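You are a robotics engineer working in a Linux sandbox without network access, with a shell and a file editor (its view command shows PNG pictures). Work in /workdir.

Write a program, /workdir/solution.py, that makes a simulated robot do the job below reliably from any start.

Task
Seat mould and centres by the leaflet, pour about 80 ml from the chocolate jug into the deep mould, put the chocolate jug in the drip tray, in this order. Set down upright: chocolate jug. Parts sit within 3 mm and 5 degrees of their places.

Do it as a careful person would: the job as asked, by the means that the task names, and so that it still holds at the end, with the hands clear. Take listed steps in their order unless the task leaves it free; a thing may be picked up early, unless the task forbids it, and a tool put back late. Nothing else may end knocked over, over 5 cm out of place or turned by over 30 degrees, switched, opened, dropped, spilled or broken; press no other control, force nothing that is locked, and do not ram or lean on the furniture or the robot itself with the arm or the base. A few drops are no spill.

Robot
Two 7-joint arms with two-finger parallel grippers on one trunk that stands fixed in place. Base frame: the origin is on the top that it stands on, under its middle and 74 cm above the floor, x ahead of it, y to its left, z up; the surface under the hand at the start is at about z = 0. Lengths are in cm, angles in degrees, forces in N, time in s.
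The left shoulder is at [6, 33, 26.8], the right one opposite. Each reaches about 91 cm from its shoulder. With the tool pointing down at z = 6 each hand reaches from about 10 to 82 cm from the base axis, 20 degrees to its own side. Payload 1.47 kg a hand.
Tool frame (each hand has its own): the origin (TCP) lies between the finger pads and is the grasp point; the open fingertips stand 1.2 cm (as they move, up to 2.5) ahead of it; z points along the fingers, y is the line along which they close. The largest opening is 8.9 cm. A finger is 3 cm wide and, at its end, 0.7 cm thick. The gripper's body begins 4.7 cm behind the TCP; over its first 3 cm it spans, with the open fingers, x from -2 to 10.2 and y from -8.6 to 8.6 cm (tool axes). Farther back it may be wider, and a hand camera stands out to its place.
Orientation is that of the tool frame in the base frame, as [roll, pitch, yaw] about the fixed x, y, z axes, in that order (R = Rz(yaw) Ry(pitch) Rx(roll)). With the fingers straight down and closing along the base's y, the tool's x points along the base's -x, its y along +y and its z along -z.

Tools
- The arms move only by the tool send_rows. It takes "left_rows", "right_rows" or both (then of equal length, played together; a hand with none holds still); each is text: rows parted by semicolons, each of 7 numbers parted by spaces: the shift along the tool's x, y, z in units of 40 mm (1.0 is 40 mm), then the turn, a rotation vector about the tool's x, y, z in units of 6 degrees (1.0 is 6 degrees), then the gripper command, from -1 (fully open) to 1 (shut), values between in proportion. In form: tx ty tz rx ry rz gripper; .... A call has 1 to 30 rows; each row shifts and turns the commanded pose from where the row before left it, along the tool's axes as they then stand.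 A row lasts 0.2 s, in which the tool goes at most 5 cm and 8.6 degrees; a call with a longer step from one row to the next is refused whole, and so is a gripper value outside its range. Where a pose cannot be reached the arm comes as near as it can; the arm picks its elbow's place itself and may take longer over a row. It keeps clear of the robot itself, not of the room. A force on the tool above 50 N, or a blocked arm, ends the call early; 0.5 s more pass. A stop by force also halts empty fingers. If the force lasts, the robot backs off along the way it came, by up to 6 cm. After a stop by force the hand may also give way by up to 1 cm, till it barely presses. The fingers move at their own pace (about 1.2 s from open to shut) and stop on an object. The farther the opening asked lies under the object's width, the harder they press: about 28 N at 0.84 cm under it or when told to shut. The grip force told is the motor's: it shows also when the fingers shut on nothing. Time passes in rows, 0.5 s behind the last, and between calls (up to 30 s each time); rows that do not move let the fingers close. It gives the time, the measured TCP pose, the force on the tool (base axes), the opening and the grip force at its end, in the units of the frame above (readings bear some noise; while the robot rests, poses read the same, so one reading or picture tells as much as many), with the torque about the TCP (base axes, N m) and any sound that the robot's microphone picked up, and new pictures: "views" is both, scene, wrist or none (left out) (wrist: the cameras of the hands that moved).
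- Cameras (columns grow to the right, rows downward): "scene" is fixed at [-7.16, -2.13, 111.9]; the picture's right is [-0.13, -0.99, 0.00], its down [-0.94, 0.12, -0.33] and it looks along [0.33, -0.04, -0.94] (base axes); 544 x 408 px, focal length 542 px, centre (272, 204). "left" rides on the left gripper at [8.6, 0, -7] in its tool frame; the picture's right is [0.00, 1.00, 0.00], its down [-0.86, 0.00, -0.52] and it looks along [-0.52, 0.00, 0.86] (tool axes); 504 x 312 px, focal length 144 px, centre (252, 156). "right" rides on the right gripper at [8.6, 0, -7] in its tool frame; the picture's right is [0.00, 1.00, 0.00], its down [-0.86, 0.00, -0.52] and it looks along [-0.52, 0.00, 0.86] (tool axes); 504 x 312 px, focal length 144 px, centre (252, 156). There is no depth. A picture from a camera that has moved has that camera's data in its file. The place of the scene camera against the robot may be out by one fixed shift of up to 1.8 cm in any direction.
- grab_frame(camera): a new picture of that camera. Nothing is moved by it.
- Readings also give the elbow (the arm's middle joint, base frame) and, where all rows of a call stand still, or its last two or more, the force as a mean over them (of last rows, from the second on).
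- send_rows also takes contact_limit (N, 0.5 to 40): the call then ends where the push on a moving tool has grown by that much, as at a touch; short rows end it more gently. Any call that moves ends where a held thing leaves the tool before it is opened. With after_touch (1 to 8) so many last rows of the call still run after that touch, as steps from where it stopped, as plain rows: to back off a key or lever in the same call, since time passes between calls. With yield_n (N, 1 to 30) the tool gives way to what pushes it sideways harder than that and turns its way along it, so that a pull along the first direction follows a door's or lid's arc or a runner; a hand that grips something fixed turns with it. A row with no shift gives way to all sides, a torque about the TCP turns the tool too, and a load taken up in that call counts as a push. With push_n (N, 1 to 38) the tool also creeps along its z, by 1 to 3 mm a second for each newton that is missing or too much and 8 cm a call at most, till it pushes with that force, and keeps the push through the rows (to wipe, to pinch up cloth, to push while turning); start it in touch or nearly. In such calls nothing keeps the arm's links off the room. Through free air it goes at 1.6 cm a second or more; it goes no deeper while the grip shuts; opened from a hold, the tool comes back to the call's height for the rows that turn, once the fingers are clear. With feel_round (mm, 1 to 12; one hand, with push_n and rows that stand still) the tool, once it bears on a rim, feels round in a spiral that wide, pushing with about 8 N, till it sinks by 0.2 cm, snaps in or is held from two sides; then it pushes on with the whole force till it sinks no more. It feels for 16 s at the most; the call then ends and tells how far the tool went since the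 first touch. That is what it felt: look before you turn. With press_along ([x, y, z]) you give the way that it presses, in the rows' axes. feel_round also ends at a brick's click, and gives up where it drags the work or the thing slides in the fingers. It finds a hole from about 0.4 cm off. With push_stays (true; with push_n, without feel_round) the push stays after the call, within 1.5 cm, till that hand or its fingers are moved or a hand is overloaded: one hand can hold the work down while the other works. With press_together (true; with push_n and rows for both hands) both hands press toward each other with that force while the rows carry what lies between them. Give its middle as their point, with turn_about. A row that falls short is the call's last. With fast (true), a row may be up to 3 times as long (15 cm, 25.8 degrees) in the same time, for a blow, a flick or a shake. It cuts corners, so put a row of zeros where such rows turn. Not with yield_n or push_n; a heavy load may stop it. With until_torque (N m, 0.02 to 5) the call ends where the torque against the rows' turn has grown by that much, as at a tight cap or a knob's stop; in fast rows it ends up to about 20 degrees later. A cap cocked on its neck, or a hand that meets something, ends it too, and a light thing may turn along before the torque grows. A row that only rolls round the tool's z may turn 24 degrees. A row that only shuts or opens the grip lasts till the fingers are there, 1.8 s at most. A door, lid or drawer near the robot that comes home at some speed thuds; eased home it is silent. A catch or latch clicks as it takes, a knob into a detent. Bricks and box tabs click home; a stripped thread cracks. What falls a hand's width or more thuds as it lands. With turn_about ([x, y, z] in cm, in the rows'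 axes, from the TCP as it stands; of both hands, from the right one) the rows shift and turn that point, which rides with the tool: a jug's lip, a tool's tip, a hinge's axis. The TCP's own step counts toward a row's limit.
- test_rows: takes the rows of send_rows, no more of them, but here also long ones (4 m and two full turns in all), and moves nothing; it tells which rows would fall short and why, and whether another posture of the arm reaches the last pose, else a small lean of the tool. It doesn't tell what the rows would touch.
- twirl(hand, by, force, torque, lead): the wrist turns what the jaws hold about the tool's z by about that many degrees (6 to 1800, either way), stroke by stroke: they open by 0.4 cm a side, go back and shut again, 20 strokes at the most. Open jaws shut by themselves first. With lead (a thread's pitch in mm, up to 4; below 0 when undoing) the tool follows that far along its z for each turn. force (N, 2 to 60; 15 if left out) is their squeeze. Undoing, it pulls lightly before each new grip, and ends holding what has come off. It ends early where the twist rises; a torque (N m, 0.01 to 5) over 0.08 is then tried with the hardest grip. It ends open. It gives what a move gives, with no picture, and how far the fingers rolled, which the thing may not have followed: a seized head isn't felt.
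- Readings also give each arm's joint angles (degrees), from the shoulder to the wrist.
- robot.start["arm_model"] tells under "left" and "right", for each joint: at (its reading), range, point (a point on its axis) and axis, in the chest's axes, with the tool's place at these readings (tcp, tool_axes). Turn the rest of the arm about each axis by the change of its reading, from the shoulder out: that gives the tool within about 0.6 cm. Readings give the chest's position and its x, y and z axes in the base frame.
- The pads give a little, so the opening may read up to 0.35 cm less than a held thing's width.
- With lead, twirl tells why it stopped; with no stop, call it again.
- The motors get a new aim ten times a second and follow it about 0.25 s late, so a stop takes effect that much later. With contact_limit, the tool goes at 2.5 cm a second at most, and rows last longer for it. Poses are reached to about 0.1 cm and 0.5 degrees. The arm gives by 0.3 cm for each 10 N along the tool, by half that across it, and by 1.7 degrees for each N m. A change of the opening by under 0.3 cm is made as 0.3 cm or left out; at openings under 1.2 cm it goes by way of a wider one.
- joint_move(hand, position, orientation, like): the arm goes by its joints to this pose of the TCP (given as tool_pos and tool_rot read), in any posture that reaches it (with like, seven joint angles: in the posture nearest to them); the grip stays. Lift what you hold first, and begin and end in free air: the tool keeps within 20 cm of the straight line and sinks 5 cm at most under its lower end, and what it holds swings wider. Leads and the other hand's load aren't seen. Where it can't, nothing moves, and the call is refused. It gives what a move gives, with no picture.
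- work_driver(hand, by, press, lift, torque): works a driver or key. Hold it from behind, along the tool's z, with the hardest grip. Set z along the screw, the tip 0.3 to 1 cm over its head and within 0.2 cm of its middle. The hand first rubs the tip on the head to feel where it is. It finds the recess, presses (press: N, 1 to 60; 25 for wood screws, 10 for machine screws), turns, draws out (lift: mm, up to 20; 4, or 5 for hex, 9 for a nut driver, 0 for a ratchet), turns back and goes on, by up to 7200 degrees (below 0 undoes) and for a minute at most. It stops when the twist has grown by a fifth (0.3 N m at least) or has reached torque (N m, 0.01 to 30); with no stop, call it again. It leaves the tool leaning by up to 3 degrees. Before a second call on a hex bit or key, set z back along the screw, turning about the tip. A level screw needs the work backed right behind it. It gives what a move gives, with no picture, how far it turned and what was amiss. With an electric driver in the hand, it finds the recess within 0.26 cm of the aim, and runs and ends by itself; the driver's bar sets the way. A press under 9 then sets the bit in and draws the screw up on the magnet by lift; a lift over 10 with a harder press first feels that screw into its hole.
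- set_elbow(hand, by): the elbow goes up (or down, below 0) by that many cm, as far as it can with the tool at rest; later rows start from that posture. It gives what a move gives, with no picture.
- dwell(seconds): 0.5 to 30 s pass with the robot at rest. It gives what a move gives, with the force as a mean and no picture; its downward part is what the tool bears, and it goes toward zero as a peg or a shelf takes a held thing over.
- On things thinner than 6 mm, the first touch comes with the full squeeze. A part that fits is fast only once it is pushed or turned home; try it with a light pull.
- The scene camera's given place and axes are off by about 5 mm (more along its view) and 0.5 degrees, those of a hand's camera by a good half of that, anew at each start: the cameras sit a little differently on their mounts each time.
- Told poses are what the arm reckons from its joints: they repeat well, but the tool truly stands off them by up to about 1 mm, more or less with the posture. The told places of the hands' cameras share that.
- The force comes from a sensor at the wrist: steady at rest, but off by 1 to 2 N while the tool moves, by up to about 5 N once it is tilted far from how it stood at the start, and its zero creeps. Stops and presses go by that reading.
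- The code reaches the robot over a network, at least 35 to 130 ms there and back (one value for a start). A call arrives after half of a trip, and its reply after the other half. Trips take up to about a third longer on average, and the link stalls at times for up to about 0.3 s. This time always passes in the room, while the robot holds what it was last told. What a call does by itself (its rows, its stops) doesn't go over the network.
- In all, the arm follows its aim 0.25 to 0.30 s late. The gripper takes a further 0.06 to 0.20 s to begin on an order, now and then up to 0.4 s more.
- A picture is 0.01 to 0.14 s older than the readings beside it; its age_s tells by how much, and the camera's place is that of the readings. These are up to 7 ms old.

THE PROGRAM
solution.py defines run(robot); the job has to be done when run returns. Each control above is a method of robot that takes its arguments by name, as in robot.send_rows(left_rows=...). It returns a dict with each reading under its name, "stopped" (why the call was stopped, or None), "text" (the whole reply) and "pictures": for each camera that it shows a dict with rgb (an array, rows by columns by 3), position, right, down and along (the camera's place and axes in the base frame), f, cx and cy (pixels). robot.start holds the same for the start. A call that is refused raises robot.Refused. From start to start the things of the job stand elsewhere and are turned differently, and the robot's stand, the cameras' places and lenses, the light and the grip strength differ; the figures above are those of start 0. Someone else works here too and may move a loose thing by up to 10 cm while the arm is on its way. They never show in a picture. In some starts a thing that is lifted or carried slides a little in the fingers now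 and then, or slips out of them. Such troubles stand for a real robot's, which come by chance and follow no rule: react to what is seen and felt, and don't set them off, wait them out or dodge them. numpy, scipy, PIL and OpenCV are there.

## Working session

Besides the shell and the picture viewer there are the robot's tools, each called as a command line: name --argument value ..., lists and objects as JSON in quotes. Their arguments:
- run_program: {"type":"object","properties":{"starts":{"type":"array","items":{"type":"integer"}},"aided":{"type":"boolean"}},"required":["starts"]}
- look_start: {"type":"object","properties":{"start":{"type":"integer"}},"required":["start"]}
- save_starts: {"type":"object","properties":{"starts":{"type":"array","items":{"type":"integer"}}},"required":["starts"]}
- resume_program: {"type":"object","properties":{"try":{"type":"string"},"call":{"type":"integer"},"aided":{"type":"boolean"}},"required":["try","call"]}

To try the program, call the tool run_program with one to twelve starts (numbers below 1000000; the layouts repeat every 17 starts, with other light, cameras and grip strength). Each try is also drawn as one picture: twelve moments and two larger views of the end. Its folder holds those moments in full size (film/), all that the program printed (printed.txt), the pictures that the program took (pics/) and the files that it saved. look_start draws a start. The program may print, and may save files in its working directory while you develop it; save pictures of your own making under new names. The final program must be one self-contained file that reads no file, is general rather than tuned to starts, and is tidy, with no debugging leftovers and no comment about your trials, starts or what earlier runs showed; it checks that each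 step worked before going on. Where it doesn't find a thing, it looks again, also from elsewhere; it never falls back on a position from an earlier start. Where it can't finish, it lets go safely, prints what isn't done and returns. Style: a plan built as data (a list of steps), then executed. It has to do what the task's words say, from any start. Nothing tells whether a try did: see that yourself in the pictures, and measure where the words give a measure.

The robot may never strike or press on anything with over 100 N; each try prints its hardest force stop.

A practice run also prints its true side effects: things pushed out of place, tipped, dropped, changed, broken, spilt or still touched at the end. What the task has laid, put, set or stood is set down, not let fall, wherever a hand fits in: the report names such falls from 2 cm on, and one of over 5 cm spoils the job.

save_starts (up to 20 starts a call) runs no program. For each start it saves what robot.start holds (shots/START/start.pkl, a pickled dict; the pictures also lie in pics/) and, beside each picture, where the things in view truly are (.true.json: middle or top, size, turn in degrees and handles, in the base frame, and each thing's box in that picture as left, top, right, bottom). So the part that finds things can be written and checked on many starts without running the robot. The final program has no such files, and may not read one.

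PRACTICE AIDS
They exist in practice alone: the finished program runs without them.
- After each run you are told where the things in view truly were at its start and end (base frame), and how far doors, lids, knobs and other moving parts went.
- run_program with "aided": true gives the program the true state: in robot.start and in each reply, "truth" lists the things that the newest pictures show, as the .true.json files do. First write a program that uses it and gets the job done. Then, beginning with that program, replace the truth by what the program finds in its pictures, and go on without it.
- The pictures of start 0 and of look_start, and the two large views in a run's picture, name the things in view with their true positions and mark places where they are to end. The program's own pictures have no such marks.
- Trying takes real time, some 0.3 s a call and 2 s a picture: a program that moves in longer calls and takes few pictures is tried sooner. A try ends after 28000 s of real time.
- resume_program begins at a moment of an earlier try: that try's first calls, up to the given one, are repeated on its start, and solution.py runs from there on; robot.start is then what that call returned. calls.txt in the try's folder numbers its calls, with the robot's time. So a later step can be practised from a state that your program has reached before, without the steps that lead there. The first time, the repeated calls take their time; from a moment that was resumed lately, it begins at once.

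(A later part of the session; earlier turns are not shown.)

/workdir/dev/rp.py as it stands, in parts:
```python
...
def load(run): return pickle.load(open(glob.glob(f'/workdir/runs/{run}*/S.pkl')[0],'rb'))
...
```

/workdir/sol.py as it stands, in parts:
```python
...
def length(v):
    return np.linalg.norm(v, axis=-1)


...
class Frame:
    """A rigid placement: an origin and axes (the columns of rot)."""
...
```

View /workdir/runs/058_start7046/film.png

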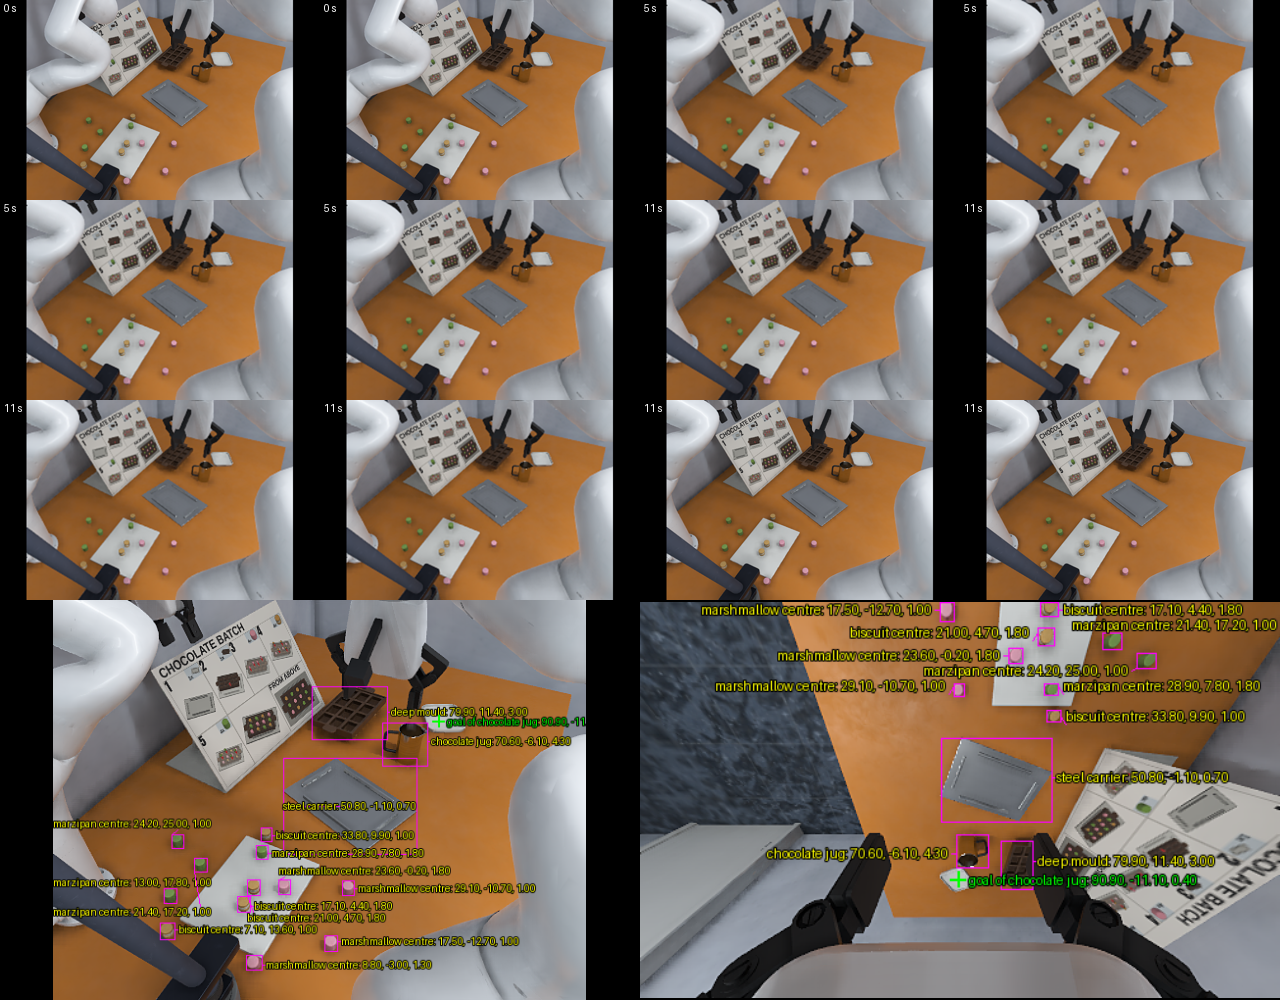

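```bash
cd /workdir && ./py - <<'E'
from rp import *
A=[]
for d in sorted(glob.glob('shots/*/start.pkl'))+sorted(glob.glob('runs/*/start.pkl')):
    st=pickle.load(open(d,'rb')); n=int(d.split('/')[1].split('start')[-1])
    if st['t']>0 or n in [a[0] for a in A]: continue
    A.append((n,st))
print(len(A))
for h in('left','right'):
    Q=np.array([s[h+'_joint angles'] for n,s in A]); P=np.array([s[h+'_tool_pos'] for n,s in A]); print(h,np.percentile(Q,[2,50,98],axis=0).round(),np.percentile(P,[0,2,50,98,100],axis=0).round())
    for (n,s),q,p in zip(A,Q,P):
        if abs(q-np.median(Q,0)).max()>50 or length(p-np.median(P,0))>13: print('  ',n,n%17,q,p,s[h+'_tool_rot'])
S=load('058_start7029'); print([(p,Frame(p,r).yaw) for p,r in S[20]['walls']],[(n,p,Frame(p,r).yaw) for n,p,r in S[20]['things'] if n=='leaflet'])
E
grep -n "class Arm" src/40_arms.py; sed -n '/^class Arm:/,/def sight_jug/p' src/40_arms.py | head -260
```

```text
218
left [[ -50.  -51.  -47.  104.  -31.   77. -161.]
 [  62.  -32.  -24.  119.  -12.   89. -140.]
 [  83.  -12.   16.  129.    9.  106.  128.]] [[27.  3. 31.]
 [29.  7. 31.]
 [37. 19. 36.]
 [45. 34. 42.]
 [53. 67. 42.]]
   108 6 [  36.9  -11.5    2.   114.7    0.4   76.8 -141.3] [38.59  6.5  31.57] [180.0, -0.1, 179.9]
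   6 6 [  44.8  -15.     3.4  105.3    0.9   89.8 -132. ] [31.89  3.31 39.34] [-180.0, 0.0, 179.9]
   7000 13 [-41.8 -39.   29.3 132.6  18.2  82.9 159.7] [37.3  33.78 30.92] [-179.9, 0.1, -179.8]
   7010 6 [  46.5  -12.1   -6.9  114.7   -1.5   77.3 -140. ] [38.6   6.88 31.91] [180.0, 0.0, -180.0]
   7027 6 [  43.3  -14.7    4.3  101.4    1.1   93.2 -132.5] [31.84  3.72 41.47] [180.0, 0.0, 180.0]
   7046 8 [  68.4   63.8 -117.4  105.8   56.   106.1  131.1] [50.35 36.62 30.9 ] [180.0, 0.0, 179.9]
   7068 13 [  60.   -47.   -36.5  124.4  -25.9   95.8 -149.5] [36.46 32.72 35.56] [180.0, 0.0, 179.9]
   7078 6 [  43.9  -15.8    4.   107.5    1.1   88.1 -132.3] [31.84  3.45 38.46] [-179.9, 0.1, 179.9]
   7079 7 [  65.5  -27.9  -46.9  115.6  -20.1   84.6 -156. ] [44.9  29.34 33.75] [180.0, 0.0, 179.9]
   7084 12 [-54.6 -17.   41.4 116.2  11.5  77.1 162.8] [47.28 38.13 31.02] [-180.0, 0.0, 179.9]
   7095 6 [   9.5   10.8   20.8   84.9   -3.8   85.1 -149.7] [52.64  8.46 34.67] [180.0, -0.1, 179.9]
   7119 13 [-61.2 -15.2   2.8 114.8   0.7  80.4 121.4] [27.3  66.95 33.73] [-180.0, 0.0, 180.0]
   210 6 [  34.   -11.8    4.3  115.4    1.    76.5 -142. ] [38.58  6.78 31.34] [180.0, -0.1, -180.0]
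   314 8 [-60.8 -23.9  48.4 110.3  17.7  86.3 163.8] [46.42 33.   35.48] [-180.0, 0.0, 180.0]
   318 12 [-64.5 -14.8   7.1 109.8   1.9  84.9 122.3] [28.39 66.21 36.48] [180.0, 0.0, -180.0]
   5006 8 [-98.2 -66.9  51.4 106.4  53.2 116.1 138.4] [44.98 27.61 35.83] [180.0, -0.1, 179.9]
right [[  24.  -46.  -48.   89.  -28.   76. -147.]
 [  56.  -20.  -18.  114.   -6.   86. -140.]
 [  83.    5.   16.  127.    2.  100. -133.]] [[ 31. -30.  31.]
 [ 32. -27.  31.]
 [ 37. -12.  36.]
 [ 46.  -3.  41.]
 [ 53.  -2.  42.]]
   102 0 [  87.2  -38.4  -49.   105.5  -28.5  100.7 -140.6] [ 42.41 -26.13  40.23] [-179.9, -0.1, -179.9]
   108 6 [  72.7  -45.5  -40.2  124.8  -27.5   92.7 -139.4] [ 37.65 -26.96  33.96] [180.0, 0.0, 180.0]
   115 13 [  24.7    5.2   13.2   92.4   -1.2   82.5 -142. ] [46.23 -2.61 34.06] [-180.0, 0.0, 179.9]
   117 15 [  74.9  -40.1  -42.5  124.1  -25.8   88.  -139.2] [ 39.31 -24.38  32.77] [-179.9, 0.0, 179.9]
   13 13 [   1.9   11.5   29.6   82.3   -5.6   87.6 -148.8] [52.66 -8.91 36.23] [-180.0, 0.0, 180.0]
   6 6 [  71.8  -51.1  -38.6  126.2  -29.3   96.9 -138.4] [ 35.93 -29.2   34.54] [180.0, 0.0, 179.6]
   7004 0 [  86.2  -39.4  -47.5  106.5  -28.5  101.  -139.8] [ 41.67 -26.18  40.26] [-180.0, 0.0, 179.9]
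   7010 6 [  73.4  -45.   -40.2  123.6  -27.2   93.3 -139.1] [ 37.76 -26.74  34.57] [180.0, 0.0, 179.9]
   7017 13 [  24.     7.    15.    85.7   -1.8   87.5 -141. ] [46.23 -1.97 36.8 ] [-180.0, 0.0, 179.9]
   7027 6 [  74.7  -50.9  -36.8  118.9  -28.6  103.7 -138.2] [ 35.4  -29.73  38.7 ] [179.9, 0.1, -179.9]
   7044 6 [  73.9  -49.1  -38.6  122.3  -28.5   98.4 -138.4] [ 36.46 -28.45  36.25] [179.9, 0.1, -180.0]
   7057 2 [   6.4    9.9   26.9   86.6   -4.5   84.5 -146.5] [51.1  -6.73 34.63] [-180.0, 0.0, 179.9]
   7111 5 [  93.9  -42.3  -56.7  116.9  -34.2   89.7 -134.3] [ 43.93 -23.33  31.97] [-180.0, 0.0, -180.0]
   7112 6 [  75.1  -48.7  -38.5  119.9  -28.3  100.2 -138.1] [ 36.53 -28.43  37.47] [179.8, 0.1, -180.0]
   210 6 [  72.3  -46.3  -40.8  127.4  -28.2   90.8 -139. ] [ 37.56 -26.98  32.57] [179.9, 0.0, -180.0]
   312 6 [  62.1  -44.2  -23.6  122.5  -16.4   98.9 -137.9] [ 31.26 -23.62  39.07] [180.0, 0.0, 179.9]
   346 6 [  63.2  -42.4  -23.5  117.6  -15.9  101.9 -137.9] [ 31.36 -23.49  41.35] [-180.0, 0.0, 179.9]
   352 12 [   4.2    7.9   27.3   80.4   -3.6   92.6 -148.9] [50.12 -8.95 39.75] [-179.9, -0.1, -179.9]
[(array([47.75, 49.7 ,  0.  ]), 90.0)] [('leaflet', array([61.5, 22.5,  0. ]), -5.999999999999997)]
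42:class Arm:
class Arm:
    """One arm with its hand and camera."""

    def __init__(self, rig, hand):
        self.rig, self.hand = rig, hand
        self.model = Kinematics(rig.robot.start, hand)
        self.camera = Camera()
        self.asked = FULL_OPENING
        self.held, self.hold, self.origin, self.width = None, None, None, 0.0
        self.home = Pose(self.model.shoulder * Y + (48, 0, 37), 0.0, 10.0)
        postures = self.model.postures(self.home.frame)
        self.home_posture = postures[self.model.strain(postures).argmin()]
        links = self.model.links(self.home_posture[None])[0]
        housing = self.model.shoulder - SHOULDER_BULGE * self.model.side * Y
        column = self.model.shoulder * (1, 1, 0) + grid([0.0, 1.2], [-1.2, 1.2], range(4, 27, 4))
        self.parked = np.vstack([links, np.linspace(housing, links[0], 7)[:-1], column,
                                 (housing + self.model.shoulder) / 2,
                                 self.home.frame.out(grid([0], [-5, 5], [-3, -10]))])

    # What the arm knows

    def reading(self, name):
        return self.rig.readings[f"{self.hand}_{name}"]

    @property
    def frame(self):
        rot = Rotation.from_euler("xyz", self.reading("tool_rot"), degrees=True).as_matrix()
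        return Frame(np.array(self.reading("tool_pos")), rot)

    @property
    def pose(self):
        return Pose.of(self.frame)

    @property
    def posture(self):
        return np.array(self.reading("joint angles"))

    @property
    def has_jug(self):
        return self.held is not None and self.held.name == "jug"

    def azimuth(self, point):
        return bearing(point - self.model.shoulder)

    def twist(self, pose):
        return wrap(pose.heading - self.azimuth(pose.pos))

    def unhandiness(self, point):
        return abs(apart(point, self.model.shoulder) - 45) / 25 + 0.4 * (self is not self.rig.active)

    # What it could do

    def gaps(self, points, touching=()):
        """How far points are from everything but the load and what may be touched, with the other arm at its home."""
        between = length(points[..., None, :] - self.rig.other(self).parked).min(-1) - PARKED_RADIUS
        return np.minimum(self.rig.gaps(points, (self.held, *touching)), between)

    def rooms(self, frames, opening=None, touching=()):
        """The gap round the hand at each frame: as it is, with what it holds, or else empty at that opening."""
        spheres, inland = hand_spheres(self.asked if opening is None else opening), np.inf
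        if self.held and opening is None:
            load = self.hold.out(np.concatenate([part.skin(0.8) for part in self.held.parts]))
            spheres = np.concatenate([spheres, np.pad(load, ((0, 0), (0, 1)))])
            inland = self.rig.inland(np.array([frame.out(self.hold.pos) for frame in frames])) - 2
        points = np.array([frame.out(spheres[:, :3]) for frame in frames])
        return np.minimum((self.gaps(points, touching) - spheres[:, 3]).min(1), inland)

    def room(self, frames, opening=None, touching=()):
        return self.rooms(frames, opening, touching).min()

    @property
    def berth(self):
        return TRAVEL_ROOM if self.held else WIDE_BERTH

    def clears(self, frames, berth):
        """Whether a way keeps a gap round the hand, as far as its ends allow."""
        rooms, places = self.rooms(frames), np.array([frame.pos for frame in frames])
        allowed = [rooms[end] - 0.1 + 0.2 * length(places - places[end]) for end in (0, -1)]
        return all(rooms >= np.min(allowed, 0).clip(max=berth))

    def link_room(self, postures):
        """The least gap round the arm in each of some postures."""
        return self.gaps(self.model.links(postures)).min(-1) - LINK_RADIUS

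    def links_clear(self, postures):
        """Whether the arm keeps its distance through some postures, as far as the first allows."""
        rooms = self.link_room(postures)
        return rooms.min() > min(LINK_ROOM, rooms[0] - 0.1)

    def easiest(self, pose, near=None):
        """The easiest posture for a pose that keeps the arm clear, and its effort: infinite if there is none."""
        postures = self.model.postures(pose.frame)
        efforts = self.model.strain(postures)
        postures, efforts = postures[efforts < MOST_EFFORT], efforts[efforts < MOST_EFFORT]
        if not len(postures):
            return None, np.inf
        room = self.link_room(postures)
        efforts = np.where(room > LINK_ROOM + 0.3, efforts + ramp(room, 4.0, LINK_ROOM), np.inf)
        best = (efforts + (0 if near is None else (abs(postures - near).max(1) / 200) ** 2)).argmin()
        return postures[best], efforts[best]

    def effort(self, *poses):
        """How awkward the worst of some poses is for this arm."""
        worst = 0.0
        for pose in poses:
            worst = max(worst, self.easiest(pose)[1]) if worst < np.inf else worst
        return worst

    def toil(self, pose, opening, touching=(), least=0.03):
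        """How awkward and how tight it is to come down on a pose with the empty hand; infinite if it cannot be done."""
        room = self.room(frames_of([pose.raised(by) for by in (0, 1.5, HOVER)]), opening, touching)
        return self.effort(pose, pose.raised(HOVER)) + 1.5 * ramp(room, 0.9, 0) if room > least else np.inf

    def can_follow(self, poses, posture):
        """Whether rows from a posture through some poses keep the joints off their ends and the arm off everything."""
        postures = np.vstack([posture, self.model.track(posture, frames_of(poses))])
        return (self.model.slack(postures[1:]).min() > 4 and abs(np.diff(postures, axis=0)).max() < 17
                and self.model.strain(postures[1:]).max() < MOST_EFFORT + 2 and self.links_clear(postures))

    def posture_for(self, pose, then=(), near=None):
        """An easy posture for a pose from which rows can go on through some more; None if there is none."""
        poses = [pose, *paced(as_path([pose, *then]), STEADY)]
        for hint, back in itertools.product([None] if near is None else [near, None], (poses[:1], poses[::-1])):
            posture, effort = self.easiest(back[0], hint)
            if effort < np.inf:
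                posture = self.model.track(posture, frames_of(back))[-1]
                if self.can_follow(poses, posture):
                    return posture
        return None

    def can_swing(self, a, b, widest, berth):
        """Whether, between two postures, the arm and the hand keep clear and a jug stays level."""
        postures = np.linspace(a, b, int(abs(a - b).max() / 2) + 3)
        frames = self.model.tools(postures)
        if self.has_jug and max((frame @ self.hold).tilt for frame in frames) > 20:
            return False
        return (self.stray(a, b) < widest and self.model.slack(b).min() > 4 and self.links_clear(postures)
                and self.clears(frames, berth))

    def stray(self, a, b):
        """How far the tool leaves its straight way between two postures; sinking under it counts fourfold."""
        places = self.model.chain(np.linspace(a, b, 21))[0][:, 7]
        return max(length(places - np.linspace(places[0], places[-1], 21)).max(),
                   4 * (places[[0, -1], 2].min() - places[:, 2].min()))

    # Moving in rows

    def rows(self, poses):
        frames = [self.frame] + frames_of(poses)
        steps = [a.inverse() @ b for a, b in zip(frames, frames[1:])]
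        return [[*step.pos / 4, *Rotation.from_matrix(step.rot).as_rotvec(degrees=True) / 6] for step in steps]

    def send(self, rows, **options):
        grip = 1 - 2 * self.asked / FULL_OPENING
        text = "; ".join(" ".join(f"{value:.5f}" for value in (*row, grip)) for row in rows)
        return self.rig.call("send_rows", **{f"{self.hand}_rows": text}, **options)["stopped"]

    def play(self, poses, **options):
        """Goes through poses, one a row, and returns why it stopped early, if it did."""
        levelling = np.array(self.rows([self.pose])[0])
        if length(levelling) > 0.5:
            count = int(length(levelling)) + 1
            self.send([levelling / count] * count)
        for first in range(0, len(poses), 29):
            stopped = self.send(self.rows(poses[first:first + 29]) + [[0] * 6], **options)
            if stopped:
                return stopped
        return None

    def confirm(self, goal, stopped=None):
        if stopped:
            raise Setback(f"the {self.hand} arm was stopped: {stopped}")
        if length(self.frame.pos - goal.pos) > 1.0:
            raise Blocked(f"the {self.hand} arm fell short of {np.round(goal.pos)}")

    def follow(self, path, pace):
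        poses = paced(path, pace)
        self.confirm(poses[-1], self.play(poses))

    def escort(self, path):
        """Follows a path with the jug in short, guarded stretches and looks after each whether it has slid."""
        poses = paced(path, GENTLE)
        for first in range(0, len(poses), 4):
            stretch = poses[first:first + 4]
            self.confirm(stretch[-1], self.play(stretch, contact_limit=5.0))
            self.check_jug()

    def line(self, goal, pace=STEADY):
        self.follow(as_path([self.pose, goal]), pace)

    def rise(self, by, pace=STEADY):
        self.line(self.pose.raised(by), pace)

    def feel(self, goal, limit, creep=1.8):
        """Goes down to a pose, the last stretch very slowly, until it meets that force; returns whether it did."""
        start = self.pose
        brink = goal.raised(np.clip(start.pos[2] - goal.pos[2], 0, creep))
        poses = paced(as_path([start, brink]), SLOW) + paced(as_path([brink, goal]), CREEP)
        if self.play(poses, contact_limit=limit):
            return True
        self.confirm(goal)
        return False

    def settle(self, goal):
        """Makes up for what the arm has missed a pose by."""
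        for _ in range(3):
            if apart(self.frame.pos, goal.pos) > 0.04:
                self.line(goal, CREEP)

    def sweep(self, start, goal, bulge=0.0):
        """A path between two poses that bulges to its left by so much, with the hand turning evenly on the arm."""
        shares = np.linspace(0, 1, 25)[:, None]
        left = unit(np.cross(Z, goal.pos - start.pos))
        points = start.pos + shares * (goal.pos - start.pos) + bulge * np.sin(np.pi * shares) * left
        heading = np.unwrap([self.azimuth(point) for point in points], period=360)
        heading += np.linspace(self.twist(start), self.twist(goal), 25)
        return np.column_stack([points, heading, np.linspace(start.pitch, goal.pitch, 25)])

    def row_way(self, goal, then=(), ceiling=np.inf):
        """The legs of the lowest clear way in rows to a pose, from which they can go on; None if there is none."""
        start = self.pose
        bulges = [bulge for bulge in (0, 5, -5, 10, -10, 16, -16, 24, -24) if abs(bulge) <= apart(start.pos, goal.pos)]
        ways = [stops for stops in detours(start, goal) if max(stop.pos[2] for stop in stops) < ceiling]
        onward = paced(as_path([goal, *then]), STEADY)
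        for stops, bulge, late in itertools.product(ways, bulges, range(1 + (abs(goal.pitch - start.pitch) > 30))):
            if late:
                arrival = next(i for i, stop in enumerate(stops) if i and apart(stop.pos, goal.pos) < 0.01)
                stops = [*stops[:arrival], replace(stops[arrival], pitch=start.pitch), *stops[arrival:]]
            legs = [self.sweep(a, b, bulge) for a, b in zip(stops, stops[1:])]
            poses = paced(np.concatenate(legs), (1.2, 5.0))
            if self.clears(frames_of([start, *poses]), self.berth) and self.can_follow(poses + onward, self.posture):
                return legs
        return None

    # Moving by the joints

    def swing(self, posture):
        """Goes into a posture; a wide swing is made in halves."""
        if self.stray(self.posture, posture) > 16:
            self.swing((self.posture + posture) / 2)
            return self.swing(posture)
        goal = self.model.tools(posture[None])[0]
        orientation = Rotation.from_matrix(goal.rot).as_euler("xyz", degrees=True)
        reply = self.rig.call("joint_move", hand=self.hand, position=goal.pos.tolist(),
                              orientation=orientation.tolist(), like=posture.tolist())
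        self.confirm(goal, reply["stopped"])
        if self.has_jug:
            self.check_jug()

    def routes(self, goal, then):
        """Lists of postures by which the arm might swing to a pose, the lowest and shortest first."""
        start = self.pose
        *halfway, heading, pitch = self.sweep(start, goal)[12]
        ways = list(detours(start, goal))
        ways += [[start, Pose(at_height(halfway, z), heading, pitch), goal] for z in (15, 25, 37)]
        ways += [[*out, *back[1:]] for out in detours(start, self.home) for back in detours(self.home, goal)]
        for stops in ways:
            postures = [self.posture]
            for stop in stops[1:]:
                postures.append(self.posture_for(stop, then if stop is goal else (), postures[-1]))
```

```bash
cd /workdir && sed -n '/    def routes/,/def sight_jug/p' src/40_arms.py | tail -n +12; sed -n 1,41p src/40_arms.py; sed -n '/^class Rig/,/def observe/p' src/40_arms.py
```

```text
                if postures[-1] is None:
                    break
            else:
                yield postures
                if len(postures) == 2:
                    a, b = postures
                    yield from ([a, a + lift, b + lift, b] for lift in np.outer((15, 30), SHOULDER_UP))

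    def joint_way(self, goal, then=()):
        """The postures of a clear way by the joints to a pose, for choice without wide swings; or None."""
        limits = (16, self.berth), (40, self.berth), (40, TRAVEL_ROOM)
        for (widest, berth), routes in zip(limits, itertools.tee(self.routes(goal, then), len(limits))):
            for postures in routes:
                rooms = self.rooms(self.model.tools(np.array(postures)))
                if (rooms.min() > min(TRAVEL_ROOM, rooms[0], rooms[-1]) - 0.1
                        and all(self.can_swing(a, b, widest, berth) for a, b in zip(postures, postures[1:]))):
                    return postures[1:]
        return None

    def grow(self, tree, aim, steps):
        """Adds to a tree of ways some short swings toward a posture; returns the way that gets nearest."""
        way = min(tree, key=lambda way: length(way[-1] - aim))
        for _ in range(steps):
            posture = way[-1] + (aim - way[-1]) * 15 / max(abs(aim - way[-1]).max(), 15)
            if not (length(aim - way[-1]) > 0.1 and self.room(self.model.tools(posture[None])) > TRAVEL_ROOM
                    and self.can_swing(way[-1], posture, 16, TRAVEL_ROOM)):
                break
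            way = [*way, posture]
            tree.append(way)
        return way

    def winding_way(self, goal, then=()):
        """The postures of a way out of or into a tight place, searched for at random from both ends; or None."""
        end, random = self.posture_for(goal, then), np.random.default_rng(0)
        if end is None:
            return None
        trees = [[self.posture]], [[end]]
        for first in [0, 1] * 200:
            aim = random.dirichlet([0.5] * 3) @ [self.posture, end, self.home_posture] + random.normal(0, 20, 7)
            one = self.grow(trees[first], aim, 2)
            other = self.grow(trees[1 - first], one[-1], 20)
            if length(one[-1] - other[-1]) <= 0.1:
                return self.shortened((one + other[-2::-1])[::-1 if first else 1])
        return None

    def shortened(self, postures):
        """The postures after the first that a way cannot do without."""
        skip = next(i for i in range(len(postures) - 1, 0, -1)
                    if i == 1 or self.can_swing(postures[0], postures[i], 16, self.berth))
        return [postures[skip], *(self.shortened(postures[skip:]) if skip < len(postures) - 1 else ())]

    # Getting somewhere

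    def travel(self, goal, then=(), pace=STEADY):
        """Goes to a pose in free air: with a load for choice in rows, which keep it level, else by the joints."""
        follow = self.escort if self.has_jug else lambda leg: self.follow(leg, pace)
        means = [(self.joint_way, self.swing), (self.row_way, follow)]
        for plan, move in [*means[::-1 if self.held else 1], (self.winding_way, self.swing)]:
            way = plan(goal, then)
            if way:
                with suppress(Blocked):
                    for part in way:
                        move(part)
                    return
        raise Blocked(f"the {self.hand} arm finds no clear way to {np.round(goal.pos)}")

    def go(self, goal, then=(), pace=STEADY):
        self.rig.give_way_to(self)
        self.travel(goal, then, pace)

    def withdraw(self):
        """Rises until the hand and its load are in free air."""
        rooms = self.rooms([self.pose.raised(by).frame for by in range(14)])
        height = np.argmax(rooms > min(self.berth + 0.2, rooms.max() - 0.05))
        if height:
            self.rise(height, GENTLE)

    def go_home(self):
        if length(self.frame.pos - self.home.pos) > 1:
            self.travel(self.home)

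    # The hand and its camera

    def grip(self, opening):
        if opening != self.asked:
            self.asked = opening
            self.send([[0] * 6])

    def squeeze(self):
        """The grip force; a small one is read several times."""
        forces = [self.reading("grasp_force")]
        while np.mean(forces) < 1.0 - 0.2 * len(forces) and len(forces) < 4:
            self.rig.dwell(0.5)
            forces.append(self.reading("grasp_force"))
        return np.mean(forces)

    def is_gripping(self):
        return self.reading("opening") > max(self.width - 0.6, 1.2) and self.squeeze() > 0.18

    def take(self, thing):
        """Notes that a thing rides with the hand, as it now stands to it."""
        if thing is not self.held:
            self.origin, self.width = thing.frame, self.reading("opening")
        self.held, self.hold = thing, self.frame.inverse() @ thing.frame

    def sight_jug(self):
# ---------------------------------------------------------------- the arms

TRAVEL_ROOM, WIDE_BERTH = 1.0, 3.5  # the least gap round a moving hand, and the gap that an empty one tries to keep
LINK_ROOM = 0.8
SHOULDER_BULGE, PARKED_RADIUS = 8.7, 6.4
HOVER = 4.0
SHOULDER_UP = -np.eye(7)[1]
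MOST_EFFORT, MOST_USES = 3.0, 4
STEADY, GENTLE, SLOW, CREEP = (2.0, 6.0), (1.0, 4.0), (0.45, 1.2), (0.18, 1.0)  # cm and degrees a row


def as_path(poses):
    """Poses as the lines (x, y, z, heading, pitch) of an array."""
    path = np.array([[*pose.pos, pose.heading, pose.pitch] for pose in poses])
    path[:, 3] = np.unwrap(path[:, 3], period=360)
    return path


def paced(path, pace):
    """The poses along a path in equal steps of at most pace = (cm, degrees), without its start."""
    steps = np.diff(path, axis=0)
    marks = np.cumsum([0, *np.maximum(length(steps[:, :3]) / pace[0], length(steps[:, 3:]) / pace[1]) + 1e-6])
    stops = np.linspace(0, marks[-1], int(marks[-1]) + 2)[1:]
    lines = np.stack([np.interp(stops, marks, column) for column in path.T], 1)
    return [Pose(line[:3], *line[3:]) for line in lines]


def frames_of(poses):
    return [pose.frame for pose in poses]


def detours(start, goal):
    """Lists of poses by which to go from one pose to another: directly, then up, across and down."""
    yield [start, goal]
    top = max(start.pos[2], goal.pos[2])
    for height in [top] + [height for height in (11, 15, 23, 37) if height > top + 1]:
        raised = [pose.raised(height - pose.pos[2]) for pose in (start, goal) if height > pose.pos[2] + 0.5]
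        if raised:
            yield [start, *raised, goal]


class Rig:
    """The robot, its latest readings and the things round it."""

    def __init__(self, robot):
        self.robot, self.readings = robot, dict(robot.start)
        self.arms = [Arm(self, "left"), Arm(self, "right")]
        self.active, self.chosen, self.last_choice = None, Counter(), None
        self.table, self.things = None, []
        self.fixtures = [Thing("trunk", ORIGIN, TRUNK)]
        self.fixtures += [Thing("arm base", Frame.level(at_height(arm.model.shoulder, 0), 0), ARM_BASE)
                          for arm in self.arms]

    def call(self, control, **arguments):
        try:
            reply = getattr(self.robot, control)(**arguments)
        except self.robot.Refused as refusal:
            raise Blocked(f"{control} was refused: {refusal}") from None
        self.readings.update(reply)
        for arm in self.arms:
            if arm.held:
                arm.held.frame = arm.frame @ arm.hold
        return reply

    def dwell(self, seconds):
        self.call("dwell", seconds=seconds)

    def gaps(self, points, touching=()):
        """How far points are from the table, the fixtures and all things but those that may be touched."""
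        gaps = np.full(points.shape[:-1], np.inf) if TABLE in touching else points[..., 2]
        low, high = points.reshape(-1, 3).min(0), points.reshape(-1, 3).max(0)
        for thing in self.things + self.fixtures:
            near = length(thing.frame.pos - np.clip(thing.frame.pos, low, high)) < thing.radius + 10
            if near and thing not in touching:
                gaps = np.minimum(gaps, thing.distance(points))
        return gaps

    def inland(self, points):
        """How far points are inside the table's edge."""
        return -flat_distance(self.table.parts, self.table.frame.into(points))

    def other(self, arm):
        return self.arms[arm is self.arms[0]]

    def give_way_to(self, arm):
        """Sends the other arm home before this one works."""
        self.other(arm).go_home()
        self.active = arm

    def observe(self, point, distance, heading=None, pitch=10.0, arms=None):
```

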